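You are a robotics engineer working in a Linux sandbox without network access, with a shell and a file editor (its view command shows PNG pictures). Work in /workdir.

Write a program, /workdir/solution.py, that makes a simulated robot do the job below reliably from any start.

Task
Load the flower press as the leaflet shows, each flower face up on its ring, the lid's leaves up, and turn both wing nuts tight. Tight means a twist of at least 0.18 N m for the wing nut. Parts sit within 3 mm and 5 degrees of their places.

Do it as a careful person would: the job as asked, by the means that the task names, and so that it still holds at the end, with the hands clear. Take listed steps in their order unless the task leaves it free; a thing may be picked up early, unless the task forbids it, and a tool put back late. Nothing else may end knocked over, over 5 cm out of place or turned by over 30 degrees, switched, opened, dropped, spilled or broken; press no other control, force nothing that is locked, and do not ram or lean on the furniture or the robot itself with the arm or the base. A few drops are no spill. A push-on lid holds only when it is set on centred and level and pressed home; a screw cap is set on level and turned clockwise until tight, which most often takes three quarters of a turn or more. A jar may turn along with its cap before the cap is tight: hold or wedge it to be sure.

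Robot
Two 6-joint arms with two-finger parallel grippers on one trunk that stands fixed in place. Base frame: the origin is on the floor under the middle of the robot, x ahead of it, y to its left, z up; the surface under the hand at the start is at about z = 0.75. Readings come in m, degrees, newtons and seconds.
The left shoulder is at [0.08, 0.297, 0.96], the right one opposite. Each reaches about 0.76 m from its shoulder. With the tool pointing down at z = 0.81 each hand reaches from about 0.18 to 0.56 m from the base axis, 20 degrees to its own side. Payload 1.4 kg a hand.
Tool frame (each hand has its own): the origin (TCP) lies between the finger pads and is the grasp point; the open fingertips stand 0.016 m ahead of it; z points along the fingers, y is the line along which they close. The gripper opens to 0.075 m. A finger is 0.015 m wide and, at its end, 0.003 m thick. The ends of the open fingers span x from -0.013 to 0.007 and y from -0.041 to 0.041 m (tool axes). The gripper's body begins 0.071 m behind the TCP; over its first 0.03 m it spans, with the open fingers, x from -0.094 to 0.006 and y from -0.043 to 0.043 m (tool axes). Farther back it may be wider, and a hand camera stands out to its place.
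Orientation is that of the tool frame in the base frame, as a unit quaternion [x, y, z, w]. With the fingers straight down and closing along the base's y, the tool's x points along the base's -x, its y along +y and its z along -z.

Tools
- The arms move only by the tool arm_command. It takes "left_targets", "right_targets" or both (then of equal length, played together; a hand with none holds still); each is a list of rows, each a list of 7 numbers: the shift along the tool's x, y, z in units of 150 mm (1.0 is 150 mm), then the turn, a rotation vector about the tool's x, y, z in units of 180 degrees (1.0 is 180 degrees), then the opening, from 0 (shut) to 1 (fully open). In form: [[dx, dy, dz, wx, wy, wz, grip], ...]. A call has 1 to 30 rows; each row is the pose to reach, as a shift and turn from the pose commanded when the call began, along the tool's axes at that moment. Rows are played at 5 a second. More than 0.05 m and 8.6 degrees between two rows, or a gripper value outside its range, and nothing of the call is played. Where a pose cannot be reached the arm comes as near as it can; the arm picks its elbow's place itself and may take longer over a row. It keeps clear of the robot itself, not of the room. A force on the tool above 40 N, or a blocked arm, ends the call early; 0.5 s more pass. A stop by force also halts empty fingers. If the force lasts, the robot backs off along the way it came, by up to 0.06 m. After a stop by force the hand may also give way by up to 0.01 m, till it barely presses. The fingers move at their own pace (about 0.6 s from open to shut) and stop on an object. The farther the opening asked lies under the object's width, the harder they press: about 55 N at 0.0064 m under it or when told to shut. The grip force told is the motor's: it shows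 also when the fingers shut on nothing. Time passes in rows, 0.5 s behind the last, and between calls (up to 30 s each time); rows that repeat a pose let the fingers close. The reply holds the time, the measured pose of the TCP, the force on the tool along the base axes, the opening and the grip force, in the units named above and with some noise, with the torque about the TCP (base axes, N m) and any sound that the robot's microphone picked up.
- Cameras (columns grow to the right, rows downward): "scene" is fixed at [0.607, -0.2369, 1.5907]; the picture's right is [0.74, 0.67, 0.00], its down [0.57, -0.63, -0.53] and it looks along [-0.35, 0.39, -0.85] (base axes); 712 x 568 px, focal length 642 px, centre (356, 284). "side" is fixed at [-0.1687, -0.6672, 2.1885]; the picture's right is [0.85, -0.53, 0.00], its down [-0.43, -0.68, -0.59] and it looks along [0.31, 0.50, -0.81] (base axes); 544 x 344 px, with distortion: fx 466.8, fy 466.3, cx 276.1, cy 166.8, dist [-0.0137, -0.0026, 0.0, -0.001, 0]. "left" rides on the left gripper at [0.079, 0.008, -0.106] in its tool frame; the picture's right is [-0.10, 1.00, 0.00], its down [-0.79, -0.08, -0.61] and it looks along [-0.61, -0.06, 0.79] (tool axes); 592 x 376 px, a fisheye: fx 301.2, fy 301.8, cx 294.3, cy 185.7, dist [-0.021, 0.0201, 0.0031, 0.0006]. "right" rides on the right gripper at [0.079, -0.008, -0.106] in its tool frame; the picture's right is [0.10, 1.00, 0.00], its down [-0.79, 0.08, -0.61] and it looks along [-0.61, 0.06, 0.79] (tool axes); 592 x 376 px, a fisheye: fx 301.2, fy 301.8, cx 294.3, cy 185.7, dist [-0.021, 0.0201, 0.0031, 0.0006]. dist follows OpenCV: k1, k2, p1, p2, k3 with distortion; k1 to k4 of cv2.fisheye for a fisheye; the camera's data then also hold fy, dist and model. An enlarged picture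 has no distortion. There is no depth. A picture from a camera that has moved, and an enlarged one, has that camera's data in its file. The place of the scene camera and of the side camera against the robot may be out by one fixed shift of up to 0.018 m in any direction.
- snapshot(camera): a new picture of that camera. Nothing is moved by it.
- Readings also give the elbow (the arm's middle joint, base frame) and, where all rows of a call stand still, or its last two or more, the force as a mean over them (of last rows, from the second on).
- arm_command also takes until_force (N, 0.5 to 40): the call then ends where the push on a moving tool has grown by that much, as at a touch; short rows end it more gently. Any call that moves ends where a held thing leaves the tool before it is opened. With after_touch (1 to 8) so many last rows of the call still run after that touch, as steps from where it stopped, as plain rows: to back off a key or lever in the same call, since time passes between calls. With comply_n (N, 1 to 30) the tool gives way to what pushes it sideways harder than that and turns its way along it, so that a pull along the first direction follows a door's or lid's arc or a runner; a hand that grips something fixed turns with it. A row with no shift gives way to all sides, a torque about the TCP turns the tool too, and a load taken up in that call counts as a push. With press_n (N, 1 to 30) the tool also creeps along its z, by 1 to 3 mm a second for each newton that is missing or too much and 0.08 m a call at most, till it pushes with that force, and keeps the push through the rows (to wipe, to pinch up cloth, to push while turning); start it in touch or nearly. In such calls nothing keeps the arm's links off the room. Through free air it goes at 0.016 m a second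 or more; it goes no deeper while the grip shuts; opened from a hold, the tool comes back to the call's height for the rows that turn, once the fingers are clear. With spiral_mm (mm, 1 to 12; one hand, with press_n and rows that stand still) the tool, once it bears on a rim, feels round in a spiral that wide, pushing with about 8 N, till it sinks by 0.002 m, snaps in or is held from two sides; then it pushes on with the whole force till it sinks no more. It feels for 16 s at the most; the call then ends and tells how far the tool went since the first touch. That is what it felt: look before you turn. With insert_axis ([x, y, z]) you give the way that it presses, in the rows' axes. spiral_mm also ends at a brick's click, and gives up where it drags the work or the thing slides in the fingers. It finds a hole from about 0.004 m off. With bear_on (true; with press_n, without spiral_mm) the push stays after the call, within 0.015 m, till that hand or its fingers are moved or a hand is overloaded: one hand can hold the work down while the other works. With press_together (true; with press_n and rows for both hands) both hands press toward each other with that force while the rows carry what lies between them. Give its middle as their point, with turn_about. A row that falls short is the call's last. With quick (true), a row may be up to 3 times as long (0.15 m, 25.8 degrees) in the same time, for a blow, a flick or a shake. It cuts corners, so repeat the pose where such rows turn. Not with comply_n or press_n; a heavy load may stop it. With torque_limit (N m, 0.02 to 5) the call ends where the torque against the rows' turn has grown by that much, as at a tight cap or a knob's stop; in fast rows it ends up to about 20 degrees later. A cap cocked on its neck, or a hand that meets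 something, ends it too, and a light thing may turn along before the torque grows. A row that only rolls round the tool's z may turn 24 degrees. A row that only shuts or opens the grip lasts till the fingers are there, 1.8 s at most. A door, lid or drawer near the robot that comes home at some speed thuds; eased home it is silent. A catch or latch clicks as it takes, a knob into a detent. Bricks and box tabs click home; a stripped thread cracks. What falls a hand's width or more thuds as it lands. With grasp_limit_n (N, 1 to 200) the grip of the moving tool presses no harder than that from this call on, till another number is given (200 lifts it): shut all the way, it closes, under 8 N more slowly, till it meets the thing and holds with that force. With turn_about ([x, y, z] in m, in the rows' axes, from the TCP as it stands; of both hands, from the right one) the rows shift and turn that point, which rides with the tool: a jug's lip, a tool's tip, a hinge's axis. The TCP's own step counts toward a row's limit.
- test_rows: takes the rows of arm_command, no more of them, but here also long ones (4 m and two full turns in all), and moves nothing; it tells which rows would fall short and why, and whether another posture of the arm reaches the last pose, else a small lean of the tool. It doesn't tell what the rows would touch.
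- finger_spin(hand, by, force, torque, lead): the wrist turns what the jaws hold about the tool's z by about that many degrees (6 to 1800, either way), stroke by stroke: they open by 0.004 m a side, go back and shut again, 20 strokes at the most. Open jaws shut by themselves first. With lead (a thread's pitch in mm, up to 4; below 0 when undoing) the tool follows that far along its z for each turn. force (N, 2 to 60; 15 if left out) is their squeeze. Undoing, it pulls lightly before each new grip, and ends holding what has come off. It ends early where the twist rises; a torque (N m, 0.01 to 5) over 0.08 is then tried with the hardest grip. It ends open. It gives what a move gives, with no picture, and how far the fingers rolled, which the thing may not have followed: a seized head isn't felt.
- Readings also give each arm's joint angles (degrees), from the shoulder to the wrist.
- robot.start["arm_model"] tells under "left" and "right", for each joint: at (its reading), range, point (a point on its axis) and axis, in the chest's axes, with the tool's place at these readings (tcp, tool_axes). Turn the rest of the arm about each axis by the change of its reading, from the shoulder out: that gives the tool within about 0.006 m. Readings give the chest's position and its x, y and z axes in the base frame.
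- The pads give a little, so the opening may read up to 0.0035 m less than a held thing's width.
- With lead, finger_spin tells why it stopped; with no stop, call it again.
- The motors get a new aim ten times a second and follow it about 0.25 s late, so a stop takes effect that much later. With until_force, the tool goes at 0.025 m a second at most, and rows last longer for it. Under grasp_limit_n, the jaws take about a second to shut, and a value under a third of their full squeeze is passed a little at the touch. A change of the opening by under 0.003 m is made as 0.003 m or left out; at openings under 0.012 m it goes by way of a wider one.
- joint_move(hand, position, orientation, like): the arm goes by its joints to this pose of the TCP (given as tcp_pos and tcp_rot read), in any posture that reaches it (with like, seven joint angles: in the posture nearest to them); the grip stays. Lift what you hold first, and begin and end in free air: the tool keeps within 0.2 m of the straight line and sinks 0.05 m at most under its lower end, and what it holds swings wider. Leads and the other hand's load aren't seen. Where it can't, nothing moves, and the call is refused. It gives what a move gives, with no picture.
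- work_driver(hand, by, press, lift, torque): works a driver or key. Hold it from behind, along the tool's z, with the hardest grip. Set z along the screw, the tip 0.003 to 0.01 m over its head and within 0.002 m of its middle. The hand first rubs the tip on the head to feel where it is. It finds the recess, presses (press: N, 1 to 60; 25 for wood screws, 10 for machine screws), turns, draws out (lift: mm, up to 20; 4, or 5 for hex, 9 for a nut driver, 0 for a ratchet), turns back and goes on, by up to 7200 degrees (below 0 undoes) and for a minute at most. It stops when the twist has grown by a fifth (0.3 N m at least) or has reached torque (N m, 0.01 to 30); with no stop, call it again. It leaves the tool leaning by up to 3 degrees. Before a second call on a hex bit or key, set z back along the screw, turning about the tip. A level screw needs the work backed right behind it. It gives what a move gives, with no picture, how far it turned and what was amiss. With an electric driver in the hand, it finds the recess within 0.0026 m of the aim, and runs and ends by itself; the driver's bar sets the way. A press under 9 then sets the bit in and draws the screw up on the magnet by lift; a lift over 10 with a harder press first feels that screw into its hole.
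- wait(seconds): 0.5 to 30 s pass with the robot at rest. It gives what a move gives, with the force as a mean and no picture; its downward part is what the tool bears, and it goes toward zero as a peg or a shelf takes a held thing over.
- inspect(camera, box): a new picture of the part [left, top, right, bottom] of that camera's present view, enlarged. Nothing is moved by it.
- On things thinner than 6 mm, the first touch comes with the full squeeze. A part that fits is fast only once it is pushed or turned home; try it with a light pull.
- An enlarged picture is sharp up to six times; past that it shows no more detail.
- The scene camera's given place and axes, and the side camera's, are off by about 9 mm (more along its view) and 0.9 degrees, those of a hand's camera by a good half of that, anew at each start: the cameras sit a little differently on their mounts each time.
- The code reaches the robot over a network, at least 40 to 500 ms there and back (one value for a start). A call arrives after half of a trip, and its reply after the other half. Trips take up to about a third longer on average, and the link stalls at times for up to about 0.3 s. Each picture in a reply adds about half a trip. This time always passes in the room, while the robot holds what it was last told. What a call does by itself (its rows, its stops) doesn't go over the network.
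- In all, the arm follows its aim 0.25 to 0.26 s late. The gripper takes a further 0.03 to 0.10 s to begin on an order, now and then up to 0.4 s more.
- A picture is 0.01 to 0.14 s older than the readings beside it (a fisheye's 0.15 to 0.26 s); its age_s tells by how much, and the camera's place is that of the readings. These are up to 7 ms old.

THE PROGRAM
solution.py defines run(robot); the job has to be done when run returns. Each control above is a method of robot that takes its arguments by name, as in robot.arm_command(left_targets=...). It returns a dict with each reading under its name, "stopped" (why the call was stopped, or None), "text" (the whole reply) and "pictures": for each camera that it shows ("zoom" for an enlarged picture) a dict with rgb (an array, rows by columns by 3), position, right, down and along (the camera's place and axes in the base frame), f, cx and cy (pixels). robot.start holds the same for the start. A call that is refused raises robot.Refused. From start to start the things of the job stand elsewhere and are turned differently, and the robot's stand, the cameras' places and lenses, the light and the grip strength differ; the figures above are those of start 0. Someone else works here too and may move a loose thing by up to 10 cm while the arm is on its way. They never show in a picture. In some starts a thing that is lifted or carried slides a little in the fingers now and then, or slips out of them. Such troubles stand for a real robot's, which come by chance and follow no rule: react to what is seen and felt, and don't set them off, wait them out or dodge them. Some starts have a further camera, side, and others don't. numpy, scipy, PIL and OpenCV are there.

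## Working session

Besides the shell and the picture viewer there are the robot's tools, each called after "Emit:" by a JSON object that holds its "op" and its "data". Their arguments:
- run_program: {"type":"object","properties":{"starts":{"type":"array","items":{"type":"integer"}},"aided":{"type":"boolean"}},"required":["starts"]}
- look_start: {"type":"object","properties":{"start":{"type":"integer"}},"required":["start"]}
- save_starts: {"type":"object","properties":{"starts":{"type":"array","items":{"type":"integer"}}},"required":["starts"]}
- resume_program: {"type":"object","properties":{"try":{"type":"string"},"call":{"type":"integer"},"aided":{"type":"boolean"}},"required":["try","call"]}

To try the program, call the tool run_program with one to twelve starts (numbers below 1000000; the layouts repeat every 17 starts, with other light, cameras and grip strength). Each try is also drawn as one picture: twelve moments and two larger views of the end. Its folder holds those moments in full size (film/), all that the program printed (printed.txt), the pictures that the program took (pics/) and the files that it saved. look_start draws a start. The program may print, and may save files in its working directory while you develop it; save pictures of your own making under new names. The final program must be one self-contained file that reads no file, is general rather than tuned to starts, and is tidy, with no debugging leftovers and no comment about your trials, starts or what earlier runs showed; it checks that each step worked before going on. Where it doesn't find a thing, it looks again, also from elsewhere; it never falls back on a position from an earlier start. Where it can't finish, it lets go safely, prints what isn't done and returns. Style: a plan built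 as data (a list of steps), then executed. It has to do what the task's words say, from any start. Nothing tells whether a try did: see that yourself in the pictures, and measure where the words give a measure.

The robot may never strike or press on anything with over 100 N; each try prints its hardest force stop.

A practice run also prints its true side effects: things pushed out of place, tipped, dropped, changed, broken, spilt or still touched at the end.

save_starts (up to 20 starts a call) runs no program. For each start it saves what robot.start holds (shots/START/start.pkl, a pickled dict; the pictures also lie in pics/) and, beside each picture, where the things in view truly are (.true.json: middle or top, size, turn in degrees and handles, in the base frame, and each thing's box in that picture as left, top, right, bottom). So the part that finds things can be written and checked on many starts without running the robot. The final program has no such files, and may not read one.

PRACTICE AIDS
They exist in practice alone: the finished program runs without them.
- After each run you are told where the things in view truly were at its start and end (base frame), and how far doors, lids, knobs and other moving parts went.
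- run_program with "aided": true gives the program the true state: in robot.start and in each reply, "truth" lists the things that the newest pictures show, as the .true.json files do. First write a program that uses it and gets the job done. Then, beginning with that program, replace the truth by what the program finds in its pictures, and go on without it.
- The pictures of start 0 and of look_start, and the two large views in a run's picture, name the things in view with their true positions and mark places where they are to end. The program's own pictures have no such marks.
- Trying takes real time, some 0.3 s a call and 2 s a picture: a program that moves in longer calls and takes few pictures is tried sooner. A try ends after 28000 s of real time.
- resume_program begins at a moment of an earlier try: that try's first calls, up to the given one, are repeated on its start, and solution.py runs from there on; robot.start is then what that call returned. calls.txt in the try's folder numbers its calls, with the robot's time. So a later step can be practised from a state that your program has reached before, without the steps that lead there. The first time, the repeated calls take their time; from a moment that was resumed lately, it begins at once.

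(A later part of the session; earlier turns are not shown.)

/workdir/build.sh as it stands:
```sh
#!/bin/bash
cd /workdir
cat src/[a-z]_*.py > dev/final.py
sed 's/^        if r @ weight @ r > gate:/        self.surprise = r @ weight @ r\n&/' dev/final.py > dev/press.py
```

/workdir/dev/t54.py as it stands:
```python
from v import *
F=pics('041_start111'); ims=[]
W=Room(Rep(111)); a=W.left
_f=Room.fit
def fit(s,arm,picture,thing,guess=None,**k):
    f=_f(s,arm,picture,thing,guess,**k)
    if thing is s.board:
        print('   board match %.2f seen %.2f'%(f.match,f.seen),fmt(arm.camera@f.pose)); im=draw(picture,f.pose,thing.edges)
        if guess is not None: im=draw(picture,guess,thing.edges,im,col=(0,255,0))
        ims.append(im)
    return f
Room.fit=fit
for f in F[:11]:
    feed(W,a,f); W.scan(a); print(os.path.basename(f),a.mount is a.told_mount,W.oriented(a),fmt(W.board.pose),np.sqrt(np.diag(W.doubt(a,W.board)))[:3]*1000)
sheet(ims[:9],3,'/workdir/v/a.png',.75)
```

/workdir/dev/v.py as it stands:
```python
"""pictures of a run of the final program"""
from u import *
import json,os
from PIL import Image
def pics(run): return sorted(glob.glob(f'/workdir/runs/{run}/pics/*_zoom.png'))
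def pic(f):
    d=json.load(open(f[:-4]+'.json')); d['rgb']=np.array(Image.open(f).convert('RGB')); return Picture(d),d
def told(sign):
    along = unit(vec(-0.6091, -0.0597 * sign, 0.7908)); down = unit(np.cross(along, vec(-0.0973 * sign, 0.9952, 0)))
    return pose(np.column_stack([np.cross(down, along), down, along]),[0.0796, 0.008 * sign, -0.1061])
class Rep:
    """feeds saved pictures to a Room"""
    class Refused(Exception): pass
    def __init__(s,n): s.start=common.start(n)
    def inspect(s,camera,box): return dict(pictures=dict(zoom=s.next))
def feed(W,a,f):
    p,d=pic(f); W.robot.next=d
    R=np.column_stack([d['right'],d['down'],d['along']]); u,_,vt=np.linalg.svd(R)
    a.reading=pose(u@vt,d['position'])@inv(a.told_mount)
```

```bash
cd /workdir && ./build.sh && python dev/lint.py; cp dev/final.py solution.py; cp dev/final.py dev/final_042.py; diff dev/final_041.py solution.py
```

```text
unused def run
2173 lines
5a6
> import collections
422,423c423,427
<     def search(self, model, guesses, cell, reach):
<         """Slides the model at each guess over the picture: the best scores, and the poses there."""
---
>     def search(self, model, guesses, cell, reach, wary=True):
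>         """Slides the model at each guess over the picture: the best scores, and the poses there.
> 
>         A wary search gives less weight to edges that run alike, which any long line would match.
>         """
435c439
<             weights = 1 / (((normals @ normals.T) ** 8).mean(1) + 0.03)
---
>             weights = 1 / (((normals @ normals.T) ** 8).mean(1) + 0.03) if wary else None
750,753c754,760
<         guess = picture.search(lambda eye: edges, inv(self.told_mount)[None], 0.6 * MM, 0.02)[1][0]
<         fit = Fit(picture, lambda eye: edges, guess, spread_of(*[0.005] * 3, *[0.23] * 3),
<                   (20, 12, 8, 5, 3, 2))
<         if fit.match > 0.87:
---
>         across, along = MM * np.arange(-10, 11, 5), MM * np.arange(-20, 21, 4)
>         guesses = shift(*grid(across, across, along)) @ inv(self.told_mount)
>         scores, guesses = picture.search(lambda eye: edges, guesses, 0.6 * MM, 0.004)
>         fit = max((Fit(picture, lambda eye: edges, guess, spread_of(*[0.005] * 3, *[0.23] * 3),
>                        REACHES) for guess in guesses[np.argsort(-scores)[:3]]),
>                   key=lambda fit: fit.match)
>         if fit.match > 0.9:
917,919c924,926
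<     def variants(self, T, turned):
<         """Poses that are turned from T about the middle, by up to this angle about each axis."""
<         turns = rot(grid(*[np.arange(-turned, turned + 1, 12)] * 3).T)
---
>     def variants(self, T, tipped, spun=0):
>         """Poses that are tipped from T, and spun about the bore, by up to these angles."""
>         turns = rot(grid(*[np.arange(-most, most + 1, 12) for most in (tipped, tipped, spun)]).T)
960a968,969
>         self.end_views = collections.deque([(0, 0.28, -75), (0, 0.36, -75), (0, 0.42, -90),
>                                             (-0.05, 0.3, 0), (0, 0.28, -40)])
964c973,974
<         """Drops all that has been learnt from pictures."""
---
>         """Drops all that has been learnt from pictures. The next survey begins from elsewhere."""
>         self.end_views.rotate(-1)
1264c1274
<     def match_nut(self, picture, nut, groups, reach):
---
>     def match_nut(self, picture, nut, groups, reach, wary=True):
1268c1278
<             scores, poses = picture.search(nut.edges, guesses, 0.6 * MM, reach)
---
>             scores, poses = picture.search(nut.edges, guesses, 0.6 * MM, reach, wary)
1272c1282
<                   if fit.seen > 0.4 else 0 for fit in fits]
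---
>                   + max(0, fit.match - 0.55) / 2 if fit.seen > 0.4 else 0 for fit in fits]
1284,1285c1294,1298
<             again = self.match_nut(picture, nut, [(nut.variants(fit.pose, 24), 6)], 0.006)
<             fit, score = max((fit, score), again, key=lambda found: found[1])
---
>             spins = fit.pose @ pose(rz(range(0, 180, 10)))
>             tipped = np.concatenate([nut.variants(T, 36) for T in spins])
>             fit, score = max((fit, score), self.match_nut(picture, nut, [(spins, len(spins))], MM),
>                              self.match_nut(picture, nut, [(tipped, 12)], 0.008, wary=False),
>                              key=lambda found: found[1])
1363,1364c1376
<         for across, along, heading in ((0, 0.28, -75), (0, 0.36, -75), (0, 0.22, -40),
<                                        (-0.05, 0.3, 0), (0, 0.42, -90)):
---
>         for across, along, heading in self.end_views:
1370a1383
>             self.forget()
1397a1411
>             self.blanks = []
1420c1434,1435
<             fit, score = self.match_nut(picture, thing, [(thing.variants(guess, turned), 4)], 0.008)
---
>             guesses = thing.variants(guess, turned, turned)
>             fit, score = self.match_nut(picture, thing, [(guesses, 4)], 0.008)
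1459c1474,1475
<                     room = np.minimum(room, outside[..., :2].max(-1))
---
>                     level_axes = abs(other.pose[2, :3]) < 0.75
>                     room = np.minimum(room, outside[..., level_axes].max(-1))
1530,1531c1546,1550
<     return (((poses[..., 0, 3] - 0.34) / 0.05) ** 2 + (poses[..., 1, 3] / 0.04) ** 2
<             + (wrap(yaw_of(poses) - 90, 180) / 15) ** 2)
---
>     """How awkward it is for the hands to turn over the studs of a press at these poses."""
>     studs = apply(poses, vec([-STUD, STUD], 0, 0))
>     cramped = np.maximum(0, abs(studs[..., 0] - 0.36) - 0.055).max(-1)
>     return (((poses[..., 0, 3] - 0.345) / 0.05) ** 2 + (poses[..., 1, 3] / 0.04) ** 2
>             + (wrap(yaw_of(poses) - 90, 180) / 15) ** 2 + (cramped / 0.007) ** 2)
```

```bash
cd /workdir/dev && sed -i 's/F\[:11\]/F[:3]/' t54.py && python t54.py; cd ..; ls
```

```text
   board match 0.96 seen 0.51 [348.3 117.3 752.7] yaw -2.3 lean 5.2
004_zoom.png False True [365.5 104.1 759. ] yaw -0.7 lean 0.0 [0.58 0.42 0.64]
   board match 0.96 seen 0.41 [366.2 104.  759.9] yaw -0.7 lean 0.5
006_zoom.png False True [368.4 105.2 759. ] yaw 0.3 lean 0.0 [0.52 0.27 0.73]
   board match 0.95 seen 0.36 [366.7 105.  759.7] yaw 0.1 lean 0.1
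009_zoom.png False True [367.6 105.2 759. ] yaw 0.1 lean 0.0 [0.45 0.32 0.47]
build.sh
dev
mk.sh
pics
rep.sh
runs
shots
solution.py
src
start0
v
```

Emit:
{"op": "run_program", "data": {"starts": [112,114,115,116,118,119,124,125,127,128,130,137], "aided": false}}

```text
start 112: the program ran to its end; ended at 1075 s after 508 calls; force stops 0; side effects: none; picture: runs/043_start112/film.png
truly, at the start (base frame, m): press base middle [0.374, 0.049, 0.784], turned 106.0 degrees; white blotting pad middle [0.37, 0.299, 0.777], turned -89.0 degrees; green blotting pad middle [0.465, 0.301, 0.777], turned -89.0 degrees; press lid middle [0.56, 0.303, 0.781], turned -89.0 degrees; pink cosmos middle [0.566, -0.202, 0.781], turned -89.0 degrees; yellow daisy middle [0.416, -0.205, 0.781], turned -89.0 degrees; purple aster middle [0.491, -0.204, 0.781], turned -89.0 degrees; wing nut middle [0.567, -0.276, 0.764], turned -20.0 degrees; wing nut middle [0.341, -0.142, 0.764], turned -132.0 degrees; blue project board middle [0.465, 0.066, 0.754], turned -89.0 degrees; slatted rest middle [0.465, 0.301, 0.767], turned -89.0 degrees; drying stand middle [0.491, -0.204, 0.769], turned -89.0 degrees
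truly, at the end (base frame, m): press base middle [0.349, 0.023, 0.784], turned 90.0 degrees; white blotting pad middle [0.35, 0.023, 0.777], turned -90.0 degrees; green blotting pad middle [0.349, 0.023, 0.786], turned -90.0 degrees; press lid middle [0.349, 0.023, 0.795], turned -90.0 degrees; pink cosmos middle [0.35, -0.02, 0.782], turned -91.0 degrees; yellow daisy middle [0.35, 0.022, 0.782], turned -92.0 degrees; purple aster middle [0.35, 0.067, 0.782], turned -87.0 degrees; wing nut middle [0.35, -0.056, 0.81], turned -106.0 degrees; wing nut middle [0.349, 0.102, 0.81], turned 156.0 degrees; slatted rest middle [0.465, 0.301, 0.767], turned -89.0 degrees; drying stand middle [0.491, -0.204, 0.769], turned -89.0 degrees; statice sprig middle [0.591, 0.549, 0.793], turned 180.0 degrees; small cotton boll middle [0.587, 0.559, 0.788], turned 180.0 degrees; seed head middle [0.606, 0.546, 0.794], turned 180.0 degrees; bunny tail middle [0.604, 0.573, 0.799], turned 180.0 degrees; straw flower middle [0.62, 0.554, 0.799], turned 180.0 degrees
Done: find all the parts.
Done: set the press within reach of both hands.
Done: find the front of the press.
Done: put on the white pad, rings up.
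Done: lay the pink flower on its ring.
Done: lay the yellow flower on its ring.
Done: lay the purple flower on its ring.
Done: check all three flowers.
Done: put on the green pad.
Done: put on the lid, leaves up.
Trouble (stand the left wing nut up): the fingers have missed the wing nut.
Done: stand the left wing nut up.
Done: stand the right wing nut up.
Done: screw on the left wing nut.
Trouble (screw on the right wing nut): the wing nut is not where it was.
Trouble (screw on the right wing nut): the fingers have missed the wing nut.
Done: screw on the right wing nut.
Done: turn both wing nuts tight.
Done: take the hands clear.

start 114: the program ran to its end; ended at 1037 s after 488 calls; force stops 0; side effects: none; picture: runs/043_start114/film.png
truly, at the start (base frame, m): press base middle [0.393, 0.052, 0.784], turned -2.0 degrees; white blotting pad middle [0.301, 0.309, 0.777], turned -86.0 degrees; green blotting pad middle [0.396, 0.317, 0.777], turned -86.0 degrees; press lid middle [0.49, 0.324, 0.781], turned -86.0 degrees; pink cosmos middle [0.524, -0.18, 0.781], turned -86.0 degrees; yellow daisy middle [0.374, -0.192, 0.781], turned -86.0 degrees; purple aster middle [0.449, -0.186, 0.781], turned -86.0 degrees; wing nut middle [0.234, 0.014, 0.76], turned -42.0 degrees; wing nut middle [0.595, 0.005, 0.757], turned -7.0 degrees; drying stand middle [0.449, -0.186, 0.769], turned -86.0 degrees; blue project board middle [0.408, 0.082, 0.754], turned -86.0 degrees; slatted rest middle [0.396, 0.317, 0.767], turned -86.0 degrees; flower press leaflet middle [0.715, 0.0, 0.883], turned -90.0 degrees
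truly, at the end (base frame, m): press base middle [0.342, -0.002, 0.784], turned -90.0 degrees; white blotting pad middle [0.342, -0.002, 0.777], turned -90.0 degrees; green blotting pad middle [0.342, -0.002, 0.786], turned -90.0 degrees; press lid middle [0.342, -0.002, 0.795], turned -90.0 degrees; pink cosmos middle [0.341, 0.043, 0.782], turned -90.0 degrees; yellow daisy middle [0.341, -0.002, 0.782], turned -91.0 degrees; purple aster middle [0.343, -0.045, 0.782], turned -90.0 degrees; wing nut middle [0.343, 0.077, 0.811], turned -52.0 degrees; wing nut middle [0.342, -0.081, 0.81], turned 160.0 degrees; slatted rest middle [0.396, 0.317, 0.767], turned -86.0 degrees; statice sprig middle [0.541, 0.499, 0.793], turned 180.0 degrees; small cotton boll middle [0.537, 0.509, 0.788], turned 180.0 degrees; drying stand middle [0.449, -0.186, 0.769], turned -86.0 degrees; seed head middle [0.556, 0.496, 0.794], turned 180.0 degrees; bunny tail middle [0.554, 0.523, 0.799], turned 180.0 degrees; straw flower middle [0.57, 0.504, 0.799], turned 180.0 degrees
Done: find all the parts.
Done: set the press within reach of both hands.
Done: find the front of the press.
Done: put on the white pad, rings up.
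Done: lay the pink flower on its ring.
Done: lay the yellow flower on its ring.
Done: lay the purple flower on its ring.
Done: check all three flowers.
Done: put on the green pad.
Done: put on the lid, leaves up.
Done: stand the left wing nut up.
Trouble (stand the right wing nut up): the wing nut does not sit well in the fingers.
Done: stand the right wing nut up.
Done: screw on the left wing nut.
Done: screw on the right wing nut.
Done: turn both wing nuts tight.
Done: take the hands clear.

start 115: the program ran to its end; ended at 1049 s after 520 calls; force stops 0; side effects: none; picture: runs/043_start115/film.png
truly, at the start (base frame, m): press base middle [0.469, -0.033, 0.784], turned 89.0 degrees; white blotting pad middle [0.324, 0.219, 0.777], turned -90.0 degrees; green blotting pad middle [0.419, 0.219, 0.777], turned -90.0 degrees; press lid middle [0.514, 0.219, 0.781], turned -90.0 degrees; pink cosmos middle [0.509, -0.286, 0.781], turned -90.0 degrees; yellow daisy middle [0.359, -0.286, 0.781], turned -90.0 degrees; purple aster middle [0.434, -0.286, 0.781], turned -90.0 degrees; wing nut middle [0.209, 0.07, 0.754], turned 60.0 degrees; wing nut middle [0.323, -0.033, 0.764], turned 86.0 degrees; drying stand middle [0.434, -0.286, 0.769], turned -90.0 degrees; blue project board middle [0.414, -0.016, 0.754], turned -90.0 degrees; slatted rest middle [0.419, 0.219, 0.767], turned -90.0 degrees; flower press leaflet middle [0.71, -0.06, 0.883], turned -90.0 degrees
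truly, at the end (base frame, m): press base middle [0.404, -0.007, 0.784], turned 90.0 degrees; white blotting pad middle [0.404, -0.008, 0.777], turned -90.0 degrees; green blotting pad middle [0.405, -0.008, 0.786], turned -90.0 degrees; press lid middle [0.405, -0.008, 0.795], turned -90.0 degrees; pink cosmos middle [0.404, -0.051, 0.782], turned -90.0 degrees; yellow daisy middle [0.405, -0.008, 0.782], turned -91.0 degrees; purple aster middle [0.405, 0.036, 0.782], turned -91.0 degrees; wing nut middle [0.405, 0.072, 0.81], turned -13.0 degrees; wing nut middle [0.404, -0.086, 0.81], turned -71.0 degrees; drying stand middle [0.434, -0.286, 0.769], turned -90.0 degrees; slatted rest middle [0.419, 0.219, 0.767], turned -90.0 degrees; statice sprig middle [0.541, 0.449, 0.793], turned 180.0 degrees; small cotton boll middle [0.537, 0.459, 0.788], turned 180.0 degrees; seed head middle [0.556, 0.446, 0.794], turned 180.0 degrees; bunny tail middle [0.554, 0.473, 0.799], turned 180.0 degrees; cotton boll middle [0.548, 0.487, 0.791], turned 180.0 degrees
Done: find all the parts.
Done: set the press within reach of both hands.
Done: find the front of the press.
Done: put on the white pad, rings up.
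Done: lay the pink flower on its ring.
Done: lay the yellow flower on its ring.
Done: lay the purple flower on its ring.
Done: check all three flowers.
Done: put on the green pad.
Done: put on the lid, leaves up.
Trouble (stand the left wing nut up): the wing nut does not sit well in the fingers.
Done: stand the left wing nut up.
Done: stand the right wing nut up.
Done: screw on the left wing nut.
Done: screw on the right wing nut.
Done: turn both wing nuts tight.
Done: take the hands clear.

start 116: the program ran to its end; ended at 1087 s after 531 calls; force stops 0; side effects: none; picture: runs/043_start116/film.png
truly, at the start (base frame, m): press base middle [0.395, 0.028, 0.784], turned -17.0 degrees; white blotting pad middle [0.376, 0.24, 0.777], turned -88.0 degrees; green blotting pad middle [0.471, 0.243, 0.777], turned -88.0 degrees; press lid middle [0.566, 0.246, 0.781], turned -88.0 degrees; pink cosmos middle [0.575, -0.259, 0.781], turned -88.0 degrees; yellow daisy middle [0.425, -0.264, 0.781], turned -88.0 degrees; purple aster middle [0.5, -0.261, 0.781], turned -88.0 degrees; wing nut middle [0.423, -0.12, 0.764], turned -170.0 degrees; wing nut middle [0.614, 0.036, 0.764], turned 148.0 degrees; small cotton boll middle [0.587, 0.459, 0.788], turned 180.0 degrees; statice sprig middle [0.591, 0.449, 0.793], turned 180.0 degrees; slatted rest middle [0.471, 0.243, 0.767], turned -88.0 degrees; bunny tail middle [0.604, 0.473, 0.799], turned 180.0 degrees; cotton boll middle [0.598, 0.487, 0.791], turned 180.0 degrees; seed head middle [0.606, 0.446, 0.794], turned 180.0 degrees; straw flower middle [0.62, 0.454, 0.799], turned 180.0 degrees
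truly, at the end (base frame, m): press base middle [0.343, 0.002, 0.784], turned -93.0 degrees; white blotting pad middle [0.342, 0.001, 0.777], turned -93.0 degrees; green blotting pad middle [0.343, 0.001, 0.786], turned -93.0 degrees; press lid middle [0.343, 0.002, 0.795], turned -93.0 degrees; pink cosmos middle [0.345, 0.045, 0.782], turned -93.0 degrees; yellow daisy middle [0.342, 0.001, 0.782], turned -94.0 degrees; purple aster middle [0.341, -0.043, 0.782], turned -82.0 degrees; wing nut middle [0.338, -0.077, 0.81], turned -9.0 degrees; wing nut middle [0.348, 0.081, 0.811], turned -23.0 degrees; slatted rest middle [0.471, 0.243, 0.767], turned -88.0 degrees; drying stand middle [0.5, -0.261, 0.769], turned -88.0 degrees; statice sprig middle [0.591, 0.449, 0.793], turned 180.0 degrees; small cotton boll middle [0.587, 0.459, 0.788], turned 180.0 degrees; seed head middle [0.606, 0.446, 0.794], turned 180.0 degrees; bunny tail middle [0.604, 0.473, 0.799], turned 180.0 degrees; cotton boll middle [0.598, 0.487, 0.791], turned 180.0 degrees
Done: find all the parts.
Trouble (set the press within reach of both hands): the base has slipped out of the fingers.
Done: set the press within reach of both hands.
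Done: find the front of the press.
Done: put on the white pad, rings up.
Done: lay the pink flower on its ring.
Done: lay the yellow flower on its ring.
Done: lay the purple flower on its ring.
Done: check all three flowers.
Done: put on the green pad.
Trouble (put on the lid, leaves up): the lid has slipped out of the fingers.
Done: put on the lid, leaves up.
Done: stand the left wing nut up.
Done: stand the right wing nut up.
Done: screw on the left wing nut.
Done: screw on the right wing nut.
Done: turn both wing nuts tight.
Done: take the hands clear.

start 118: the program ran to its end; ended at 1105 s after 549 calls; force stops 0; side effects: none; picture: runs/043_start118/film.png
truly, at the start (base frame, m): press base middle [0.43, -0.089, 0.784], turned -176.0 degrees; white blotting pad middle [0.236, 0.286, 0.777], turned -84.0 degrees; green blotting pad middle [0.33, 0.295, 0.777], turned -84.0 degrees; press lid middle [0.425, 0.305, 0.781], turned -84.0 degrees; pink cosmos middle [0.469, -0.198, 0.781], turned -84.0 degrees; yellow daisy middle [0.32, -0.213, 0.781], turned -84.0 degrees; purple aster middle [0.394, -0.206, 0.781], turned -84.0 degrees; wing nut middle [0.484, 0.093, 0.764], turned -91.0 degrees; wing nut middle [0.223, -0.074, 0.764], turned -96.0 degrees; drying stand middle [0.394, -0.206, 0.769], turned -84.0 degrees; blue project board middle [0.348, 0.061, 0.754], turned -84.0 degrees; slatted rest middle [0.33, 0.295, 0.767], turned -84.0 degrees; flower press leaflet middle [0.665, 0.0, 0.883], turned -90.0 degrees
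truly, at the end (base frame, m): press base middle [0.342, -0.002, 0.784], turned -90.0 degrees; white blotting pad middle [0.342, -0.002, 0.777], turned -90.0 degrees; green blotting pad middle [0.342, -0.003, 0.786], turned -90.0 degrees; press lid middle [0.342, -0.002, 0.795], turned -90.0 degrees; pink cosmos middle [0.342, 0.041, 0.782], turned -92.0 degrees; yellow daisy middle [0.343, -0.003, 0.782], turned -90.0 degrees; purple aster middle [0.343, -0.046, 0.782], turned -91.0 degrees; wing nut middle [0.342, 0.077, 0.811], turned -20.0 degrees; wing nut middle [0.342, -0.081, 0.81], turned 118.0 degrees; slatted rest middle [0.33, 0.295, 0.767], turned -84.0 degrees; statice sprig middle [0.491, 0.499, 0.793], turned 180.0 degrees; small cotton boll middle [0.487, 0.509, 0.788], turned 180.0 degrees; drying stand middle [0.395, -0.206, 0.769], turned -84.0 degrees; seed head middle [0.506, 0.496, 0.794], turned 180.0 degrees; bunny tail middle [0.504, 0.523, 0.799], turned 180.0 degrees; straw flower middle [0.52, 0.504, 0.799], turned 180.0 degrees
Done: find all the parts.
Trouble (set the press within reach of both hands): the base is not where it was.
Done: set the press within reach of both hands.
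Done: find the front of the press.
Done: put on the white pad, rings up.
Done: lay the pink flower on its ring.
Done: lay the yellow flower on its ring.
Done: lay the purple flower on its ring.
Done: check all three flowers.
Trouble (put on the green pad): the green pad has slipped out of the fingers.
Done: put on the green pad.
Trouble (put on the lid, leaves up): the lid has slipped out of the fingers.
Done: put on the lid, leaves up.
Trouble (stand the left wing nut up): the wing nut has slipped out of the fingers.
Done: stand the left wing nut up.
Trouble (stand the right wing nut up): the wing nut has slipped out of the fingers.
Done: stand the right wing nut up.
Done: screw on the left wing nut.
Done: screw on the right wing nut.
Done: turn both wing nuts tight.
Done: take the hands clear.

start 119: the program ran to its end; ended at 1080 s after 488 calls; force stops 0; side effects: none; picture: runs/043_start119/film.png
truly, at the start (base frame, m): press base middle [0.292, 0.161, 0.784], turned 164.0 degrees; white blotting pad middle [0.286, 0.373, 0.777], turned -91.0 degrees; green blotting pad middle [0.381, 0.372, 0.777], turned -91.0 degrees; press lid middle [0.476, 0.37, 0.781], turned -91.0 degrees; pink cosmos middle [0.463, -0.135, 0.781], turned -91.0 degrees; yellow daisy middle [0.313, -0.132, 0.781], turned -91.0 degrees; purple aster middle [0.388, -0.134, 0.781], turned -91.0 degrees; wing nut middle [0.466, 0.047, 0.764], turned 68.0 degrees; wing nut middle [0.496, 0.192, 0.764], turned -67.0 degrees; blue project board middle [0.372, 0.137, 0.754], turned -91.0 degrees; slatted rest middle [0.381, 0.372, 0.767], turned -91.0 degrees; drying stand middle [0.388, -0.134, 0.769], turned -91.0 degrees; flower press leaflet middle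 [0.665, 0.1, 0.883], turned -90.0 degrees; statice sprig middle [0.491, 0.599, 0.793], turned 180.0 degrees; seed head middle [0.507, 0.596, 0.794], turned 180.0 degrees; small cotton boll middle [0.487, 0.609, 0.788], turned 180.0 degrees
truly, at the end (base frame, m): press base middle [0.351, 0.037, 0.784], turned 91.0 degrees; white blotting pad middle [0.351, 0.038, 0.777], turned -89.0 degrees; green blotting pad middle [0.351, 0.037, 0.786], turned -89.0 degrees; press lid middle [0.351, 0.037, 0.795], turned -89.0 degrees; pink cosmos middle [0.352, -0.006, 0.782], turned -90.0 degrees; yellow daisy middle [0.35, 0.039, 0.782], turned -89.0 degrees; purple aster middle [0.351, 0.082, 0.782], turned -89.0 degrees; wing nut middle [0.352, -0.041, 0.81], turned 109.0 degrees; wing nut middle [0.35, 0.116, 0.811], turned 8.0 degrees; slatted rest middle [0.381, 0.372, 0.767], turned -91.0 degrees; statice sprig middle [0.491, 0.599, 0.793], turned 180.0 degrees; blue project board middle [0.372, 0.137, 0.754], turned -91.0 degrees; small cotton boll middle [0.487, 0.609, 0.788], turned 180.0 degrees; drying stand middle [0.388, -0.134, 0.769], turned -91.0 degrees; seed head middle [0.507, 0.596, 0.794], turned 180.0 degrees; straw flower middle [0.521, 0.604, 0.799], turned 180.0 degrees
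Done: find all the parts.
Done: set the press within reach of both hands.
Done: find the front of the press.
Done: put on the white pad, rings up.
Done: lay the pink flower on its ring.
Done: lay the yellow flower on its ring.
Done: lay the purple flower on its ring.
Done: check all three flowers.
Done: put on the green pad.
Done: put on the lid, leaves up.
Done: stand the left wing nut up.
Done: stand the right wing nut up.
Done: screw on the left wing nut.
Done: screw on the right wing nut.
Done: turn both wing nuts tight.
Done: take the hands clear.

start 124: the program ran to its end; ended at 1094 s after 510 calls; force stops 0; side effects: none; picture: runs/043_start124/film.png
truly, at the start (base frame, m): press base middle [0.547, 0.033, 0.784], turned -22.0 degrees; white blotting pad middle [0.359, 0.367, 0.777], turned -88.0 degrees; green blotting pad middle [0.454, 0.369, 0.777], turned -88.0 degrees; press lid middle [0.549, 0.372, 0.781], turned -88.0 degrees; pink cosmos middle [0.559, -0.133, 0.781], turned -88.0 degrees; yellow daisy middle [0.409, -0.137, 0.781], turned -88.0 degrees; purple aster middle [0.484, -0.135, 0.781], turned -88.0 degrees; wing nut middle [0.479, 0.231, 0.764], turned 78.0 degrees; wing nut middle [0.332, 0.161, 0.764], turned 60.0 degrees; drying stand middle [0.484, -0.135, 0.769], turned -88.0 degrees; slatted rest middle [0.454, 0.369, 0.767], turned -88.0 degrees; blue project board middle [0.456, 0.134, 0.754], turned -88.0 degrees; statice sprig middle [0.591, 0.549, 0.793], turned 180.0 degrees; small cotton boll middle [0.587, 0.559, 0.788], turned 180.0 degrees; seed head middle [0.606, 0.546, 0.794], turned 180.0 degrees; bunny tail middle [0.604, 0.573, 0.799], turned -180.0 degrees
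truly, at the end (base frame, m): press base middle [0.389, 0.023, 0.784], turned -92.0 degrees; white blotting pad middle [0.39, 0.022, 0.777], turned -92.0 degrees; green blotting pad middle [0.389, 0.023, 0.786], turned -91.0 degrees; press lid middle [0.389, 0.022, 0.795], turned -92.0 degrees; pink cosmos middle [0.392, 0.067, 0.782], turned -91.0 degrees; yellow daisy middle [0.39, 0.022, 0.782], turned -95.0 degrees; purple aster middle [0.389, -0.021, 0.782], turned -91.0 degrees; wing nut middle [0.391, 0.102, 0.811], turned 89.0 degrees; wing nut middle [0.387, -0.056, 0.81], turned -7.0 degrees; slatted rest middle [0.454, 0.369, 0.767], turned -88.0 degrees; blue project board middle [0.456, 0.134, 0.754], turned -88.0 degrees; statice sprig middle [0.591, 0.549, 0.793], turned 180.0 degrees; small cotton boll middle [0.587, 0.559, 0.788], turned 180.0 degrees; drying stand middle [0.484, -0.135, 0.769], turned -88.0 degrees; seed head middle [0.606, 0.546, 0.794], turned 180.0 degrees; bunny tail middle [0.604, 0.573, 0.799], turned -180.0 degrees
Done: find all the parts.
Done: set the press within reach of both hands.
Done: find the front of the press.
Done: put on the white pad, rings up.
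Done: lay the pink flower on its ring.
Done: lay the yellow flower on its ring.
Done: lay the purple flower on its ring.
Done: check all three flowers.
Done: put on the green pad.
Done: put on the lid, leaves up.
Done: stand the left wing nut up.
Done: stand the right wing nut up.
Done: screw on the left wing nut.
Done: screw on the right wing nut.
Done: turn both wing nuts tight.
Done: take the hands clear.

start 125: the program ran to its end; ended at 1008 s after 499 calls; force stops 0; side effects: none; picture: runs/043_start125/film.png
truly, at the start (base frame, m): press base middle [0.417, -0.038, 0.784], turned 87.0 degrees; white blotting pad middle [0.277, 0.18, 0.777], turned -90.0 degrees; green blotting pad middle [0.372, 0.18, 0.777], turned -90.0 degrees; press lid middle [0.467, 0.181, 0.781], turned -90.0 degrees; pink cosmos middle [0.465, -0.324, 0.781], turned -90.0 degrees; yellow daisy middle [0.315, -0.325, 0.781], turned -90.0 degrees; purple aster middle [0.39, -0.324, 0.781], turned -90.0 degrees; wing nut middle [0.268, -0.124, 0.764], turned -51.0 degrees; wing nut middle [0.515, -0.121, 0.764], turned 127.0 degrees; blue project board middle [0.369, -0.055, 0.754], turned -90.0 degrees; drying stand middle [0.39, -0.324, 0.769], turned -90.0 degrees; slatted rest middle [0.372, 0.18, 0.767], turned -90.0 degrees; flower press leaflet middle [0.659, -0.108, 0.883], turned -90.0 degrees
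truly, at the end (base frame, m): press base middle [0.367, -0.046, 0.784], turned 90.0 degrees; white blotting pad middle [0.367, -0.046, 0.777], turned -91.0 degrees; green blotting pad middle [0.367, -0.046, 0.786], turned -91.0 degrees; press lid middle [0.367, -0.046, 0.795], turned -91.0 degrees; pink cosmos middle [0.365, -0.09, 0.782], turned -92.0 degrees; yellow daisy middle [0.367, -0.046, 0.782], turned -89.0 degrees; purple aster middle [0.367, -0.003, 0.782], turned -92.0 degrees; wing nut middle [0.366, -0.125, 0.811], turned 50.0 degrees; wing nut middle [0.367, 0.033, 0.81], turned 133.0 degrees; drying stand middle [0.39, -0.324, 0.769], turned -90.0 degrees; statice sprig middle [0.491, 0.399, 0.793], turned 180.0 degrees; small cotton boll middle [0.487, 0.409, 0.788], turned 180.0 degrees; bunny tail middle [0.504, 0.423, 0.799], turned 180.0 degrees; seed head middle [0.506, 0.396, 0.794], turned 180.0 degrees; cotton boll middle [0.498, 0.437, 0.791], turned 180.0 degrees; straw flower middle [0.52, 0.404, 0.799], turned 180.0 degrees
Done: find all the parts.
Done: set the press within reach of both hands.
Done: find the front of the press.
Done: put on the white pad, rings up.
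Done: lay the pink flower on its ring.
Done: lay the yellow flower on its ring.
Done: lay the purple flower on its ring.
Done: check all three flowers.
Done: put on the green pad.
Done: put on the lid, leaves up.
Trouble (stand the left wing nut up): the wing nut does not sit well in the fingers.
Done: stand the left wing nut up.
Done: stand the right wing nut up.
Done: screw on the left wing nut.
Done: screw on the right wing nut.
Done: turn both wing nuts tight.
Done: take the hands clear.

start 127: the program ran to its end; ended at 1003 s after 512 calls; force stops 0; side effects: none; picture: runs/043_start127/film.png
truly, at the start (base frame, m): press base middle [0.501, 0.034, 0.784], turned 73.0 degrees; white blotting pad middle [0.387, 0.344, 0.777], turned -92.0 degrees; green blotting pad middle [0.482, 0.341, 0.777], turned -92.0 degrees; press lid middle [0.576, 0.339, 0.781], turned -92.0 degrees; pink cosmos middle [0.558, -0.166, 0.781], turned -92.0 degrees; yellow daisy middle [0.408, -0.162, 0.781], turned -92.0 degrees; purple aster middle [0.483, -0.164, 0.781], turned -92.0 degrees; wing nut middle [0.336, -0.101, 0.764], turned 93.0 degrees; wing nut middle [0.288, 0.051, 0.758], turned -119.0 degrees; drying stand middle [0.483, -0.164, 0.769], turned -92.0 degrees; blue project board middle [0.47, 0.107, 0.754], turned -92.0 degrees; slatted rest middle [0.482, 0.341, 0.767], turned -92.0 degrees
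truly, at the end (base frame, m): press base middle [0.399, 0.021, 0.784], turned -81.0 degrees; white blotting pad middle [0.399, 0.021, 0.777], turned -81.0 degrees; green blotting pad middle [0.4, 0.021, 0.786], turned -81.0 degrees; press lid middle [0.399, 0.021, 0.795], turned -81.0 degrees; pink cosmos middle [0.392, 0.064, 0.782], turned -66.0 degrees; yellow daisy middle [0.4, 0.022, 0.782], turned -80.0 degrees; purple aster middle [0.407, -0.022, 0.782], turned -83.0 degrees; wing nut middle [0.411, -0.057, 0.81], turned 28.0 degrees; wing nut middle [0.387, 0.099, 0.811], turned 167.0 degrees; slatted rest middle [0.482, 0.341, 0.767], turned -92.0 degrees; drying stand middle [0.483, -0.164, 0.769], turned -92.0 degrees; statice sprig middle [0.591, 0.549, 0.793], turned 180.0 degrees; small cotton boll middle [0.587, 0.559, 0.788], turned 180.0 degrees; seed head middle [0.606, 0.546, 0.794], turned 180.0 degrees; blue project board middle [0.47, 0.107, 0.754], turned -92.0 degrees; bunny tail middle [0.604, 0.573, 0.799], turned 180.0 degrees
Done: find all the parts.
Done: set the press within reach of both hands.
Done: find the front of the press.
Trouble (put on the white pad, rings up): the white pad has slipped out of the fingers.
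Done: put on the white pad, rings up.
Trouble (lay the pink flower on its ring): the pink flower has slipped out of the fingers.
Done: lay the pink flower on its ring.
Done: lay the yellow flower on its ring.
Done: lay the purple flower on its ring.
Done: check all three flowers.
Done: put on the green pad.
Done: put on the lid, leaves up.
Done: stand the left wing nut up.
Done: stand the right wing nut up.
Done: screw on the left wing nut.
Done: screw on the right wing nut.
Done: turn both wing nuts tight.
Done: take the hands clear.

start 128: the program ran to its end; ended at 1036 s after 497 calls; force stops 0; side effects: none; picture: runs/043_start128/film.png
truly, at the start (base frame, m): press base middle [0.479, 0.096, 0.784], turned -112.0 degrees; white blotting pad middle [0.278, 0.34, 0.777], turned -90.0 degrees; green blotting pad middle [0.373, 0.34, 0.777], turned -90.0 degrees; press lid middle [0.468, 0.34, 0.781], turned -90.0 degrees; pink cosmos middle [0.462, -0.165, 0.781], turned -90.0 degrees; yellow daisy middle [0.312, -0.165, 0.781], turned -90.0 degrees; purple aster middle [0.387, -0.165, 0.781], turned -90.0 degrees; wing nut middle [0.536, -0.067, 0.762], turned 159.0 degrees; wing nut middle [0.282, 0.202, 0.764], turned 154.0 degrees; blue project board middle [0.368, 0.105, 0.754], turned -90.0 degrees; slatted rest middle [0.373, 0.34, 0.767], turned -90.0 degrees; drying stand middle [0.387, -0.165, 0.769], turned -90.0 degrees; flower press leaflet middle [0.665, 0.05, 0.883], turned -90.0 degrees
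truly, at the end (base frame, m): press base middle [0.35, 0.005, 0.784], turned 90.0 degrees; white blotting pad middle [0.35, 0.005, 0.777], turned -90.0 degrees; green blotting pad middle [0.35, 0.005, 0.787], turned -90.0 degrees; press lid middle [0.351, 0.005, 0.795], turned -90.0 degrees; pink cosmos middle [0.35, -0.038, 0.782], turned -91.0 degrees; yellow daisy middle [0.349, 0.006, 0.782], turned -92.0 degrees; purple aster middle [0.349, 0.048, 0.782], turned -91.0 degrees; wing nut middle [0.35, -0.074, 0.81], turned -107.0 degrees; wing nut middle [0.351, 0.084, 0.811], turned 51.0 degrees; slatted rest middle [0.373, 0.34, 0.767], turned -90.0 degrees; statice sprig middle [0.491, 0.549, 0.793], turned 180.0 degrees; small cotton boll middle [0.487, 0.559, 0.788], turned 180.0 degrees; seed head middle [0.506, 0.546, 0.794], turned 180.0 degrees; drying stand middle [0.388, -0.165, 0.769], turned -90.0 degrees; bunny tail middle [0.504, 0.573, 0.799], turned 180.0 degrees; straw flower middle [0.52, 0.554, 0.799], turned 180.0 degrees
Done: find all the parts.
Done: set the press within reach of both hands.
Done: find the front of the press.
Done: put on the white pad, rings up.
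Done: lay the pink flower on its ring.
Done: lay the yellow flower on its ring.
Done: lay the purple flower on its ring.
Done: check all three flowers.
Done: put on the green pad.
Done: put on the lid, leaves up.
Trouble (stand the left wing nut up): the wing nut has slipped out of the fingers.
Done: stand the left wing nut up.
Done: stand the right wing nut up.
Done: screw on the left wing nut.
Done: screw on the right wing nut.
Done: turn both wing nuts tight.
Done: take the hands clear.

start 130: the program ran to its end; ended at 977 s after 486 calls; force stops 0; side effects: none; picture: runs/043_start130/film.png
truly, at the start (base frame, m): press base middle [0.365, 0.085, 0.784], turned -8.0 degrees; white blotting pad middle [0.323, 0.249, 0.777], turned -88.0 degrees; green blotting pad middle [0.418, 0.252, 0.777], turned -88.0 degrees; press lid middle [0.513, 0.255, 0.781], turned -88.0 degrees; pink cosmos middle [0.523, -0.25, 0.781], turned -88.0 degrees; yellow daisy middle [0.373, -0.255, 0.781], turned -88.0 degrees; purple aster middle [0.448, -0.253, 0.781], turned -88.0 degrees; wing nut middle [0.597, 0.043, 0.759], turned 94.0 degrees; wing nut middle [0.524, -0.182, 0.764], turned 152.0 degrees; drying stand middle [0.448, -0.253, 0.769], turned -88.0 degrees; statice sprig middle [0.541, 0.499, 0.793], turned 180.0 degrees; slatted rest middle [0.418, 0.252, 0.767], turned -88.0 degrees; small cotton boll middle [0.537, 0.509, 0.788], turned 180.0 degrees; seed head middle [0.556, 0.496, 0.794], turned 180.0 degrees; blue project board middle [0.42, 0.017, 0.754], turned -88.0 degrees; bunny tail middle [0.554, 0.523, 0.799], turned 180.0 degrees
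truly, at the end (base frame, m): press base middle [0.34, 0.002, 0.784], turned -90.0 degrees; white blotting pad middle [0.34, 0.002, 0.777], turned -90.0 degrees; green blotting pad middle [0.34, 0.001, 0.786], turned -90.0 degrees; press lid middle [0.34, 0.002, 0.795], turned -90.0 degrees; pink cosmos middle [0.338, 0.046, 0.782], turned -90.0 degrees; yellow daisy middle [0.34, 0.001, 0.782], turned -90.0 degrees; purple aster middle [0.339, -0.041, 0.782], turned -92.0 degrees; wing nut middle [0.34, 0.08, 0.811], turned 150.0 degrees; wing nut middle [0.34, -0.078, 0.81], turned 147.0 degrees; slatted rest middle [0.418, 0.252, 0.767], turned -88.0 degrees; drying stand middle [0.448, -0.253, 0.769], turned -88.0 degrees; statice sprig middle [0.541, 0.499, 0.793], turned 180.0 degrees; small cotton boll middle [0.537, 0.509, 0.788], turned 180.0 degrees; seed head middle [0.556, 0.496, 0.794], turned 180.0 degrees; bunny tail middle [0.554, 0.523, 0.799], turned 180.0 degrees; straw flower middle [0.57, 0.504, 0.799], turned 180.0 degrees
Done: find all the parts.
Done: set the press within reach of both hands.
Done: find the front of the press.
Done: put on the white pad, rings up.
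Done: lay the pink flower on its ring.
Done: lay the yellow flower on its ring.
Done: lay the purple flower on its ring.
Done: check all three flowers.
Done: put on the green pad.
Done: put on the lid, leaves up.
Trouble (stand the left wing nut up): the wing nut is not where it was.
Done: stand the left wing nut up.
Done: stand the right wing nut up.
Done: screw on the left wing nut.
Trouble (screw on the right wing nut): the wing nut is not where it was.
Done: screw on the right wing nut.
Done: turn both wing nuts tight.
Done: take the hands clear.

start 137: the program ran to its end; ended at 1072 s after 546 calls; force stops 0; side effects: none; picture: runs/043_start137/film.png
truly, at the start (base frame, m): press base middle [0.45, -0.007, 0.784], turned -128.0 degrees; white blotting pad middle [0.391, 0.196, 0.777], turned -90.0 degrees; green blotting pad middle [0.486, 0.196, 0.777], turned -90.0 degrees; press lid middle [0.581, 0.195, 0.781], turned -90.0 degrees; pink cosmos middle [0.572, -0.31, 0.781], turned -90.0 degrees; yellow daisy middle [0.422, -0.309, 0.781], turned -90.0 degrees; purple aster middle [0.497, -0.309, 0.781], turned -90.0 degrees; wing nut middle [0.601, 0.022, 0.764], turned -103.0 degrees; wing nut middle [0.48, -0.185, 0.764], turned 135.0 degrees; statice sprig middle [0.591, 0.449, 0.793], turned 180.0 degrees; small cotton boll middle [0.587, 0.459, 0.788], turned 180.0 degrees; bunny tail middle [0.604, 0.473, 0.799], turned 180.0 degrees; seed head middle [0.606, 0.446, 0.794], turned 180.0 degrees; cotton boll middle [0.598, 0.487, 0.791], turned 180.0 degrees; slatted rest middle [0.486, 0.196, 0.767], turned -90.0 degrees; straw flower middle [0.62, 0.454, 0.799], turned 180.0 degrees
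truly, at the end (base frame, m): press base middle [0.359, -0.03, 0.784], turned -91.0 degrees; white blotting pad middle [0.358, -0.03, 0.777], turned -91.0 degrees; green blotting pad middle [0.359, -0.03, 0.786], turned -91.0 degrees; press lid middle [0.359, -0.03, 0.795], turned -91.0 degrees; pink cosmos middle [0.36, 0.015, 0.782], turned -89.0 degrees; yellow daisy middle [0.358, -0.029, 0.782], turned -92.0 degrees; purple aster middle [0.358, -0.073, 0.782], turned -95.0 degrees; wing nut middle [0.361, 0.049, 0.811], turned -49.0 degrees; wing nut middle [0.358, -0.109, 0.81], turned -28.0 degrees; drying stand middle [0.497, -0.31, 0.769], turned -90.0 degrees; slatted rest middle [0.486, 0.196, 0.767], turned -90.0 degrees; statice sprig middle [0.591, 0.449, 0.793], turned 180.0 degrees; small cotton boll middle [0.587, 0.459, 0.788], turned 180.0 degrees; seed head middle [0.606, 0.446, 0.794], turned 180.0 degrees; bunny tail middle [0.604, 0.473, 0.799], turned 180.0 degrees; cotton boll middle [0.598, 0.487, 0.791], turned 180.0 degrees
Done: find all the parts.
Done: set the press within reach of both hands.
Done: find the front of the press.
Done: put on the white pad, rings up.
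Done: lay the pink flower on its ring.
Done: lay the yellow flower on its ring.
Done: lay the purple flower on its ring.
Done: check all three flowers.
Done: put on the green pad.
Trouble (put on the lid, leaves up): the lid does not sit well in the fingers.
Done: put on the lid, leaves up.
Done: stand the left wing nut up.
Trouble (stand the right wing nut up): the wing nut has slipped out of the fingers.
Done: stand the right wing nut up.
Done: screw on the left wing nut.
Done: screw on the right wing nut.
Done: turn both wing nuts tight.
Done: take the hands clear.
```

```bash
cd /workdir && cmp solution.py dev/final_042.py && echo same && wc -l solution.py && ls runs | tail -14 && ls runs/043_start127 runs/043_start127/film && grep -nE "open\(|imread|pickle|np\.load|truth|start [0-9]|trial|imwrite" solution.py | head
```

```text
same
2172 solution.py
041_start113
041_start117
043_start112
043_start114
043_start115
043_start116
043_start118
043_start119
043_start124
043_start125
043_start127
043_start128
043_start130
043_start137
runs/043_start127:
calls.txt
film
film.png
pics
printed.txt
solution.py

runs/043_start127/film:
00_0s.png
01_42s.png
02_78s.png
03_120s.png
04_178s.png
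05_251s.png
06_314s.png
07_445s.png
08_618s.png
09_808s.png
10_898s.png
11_1003s.png
```

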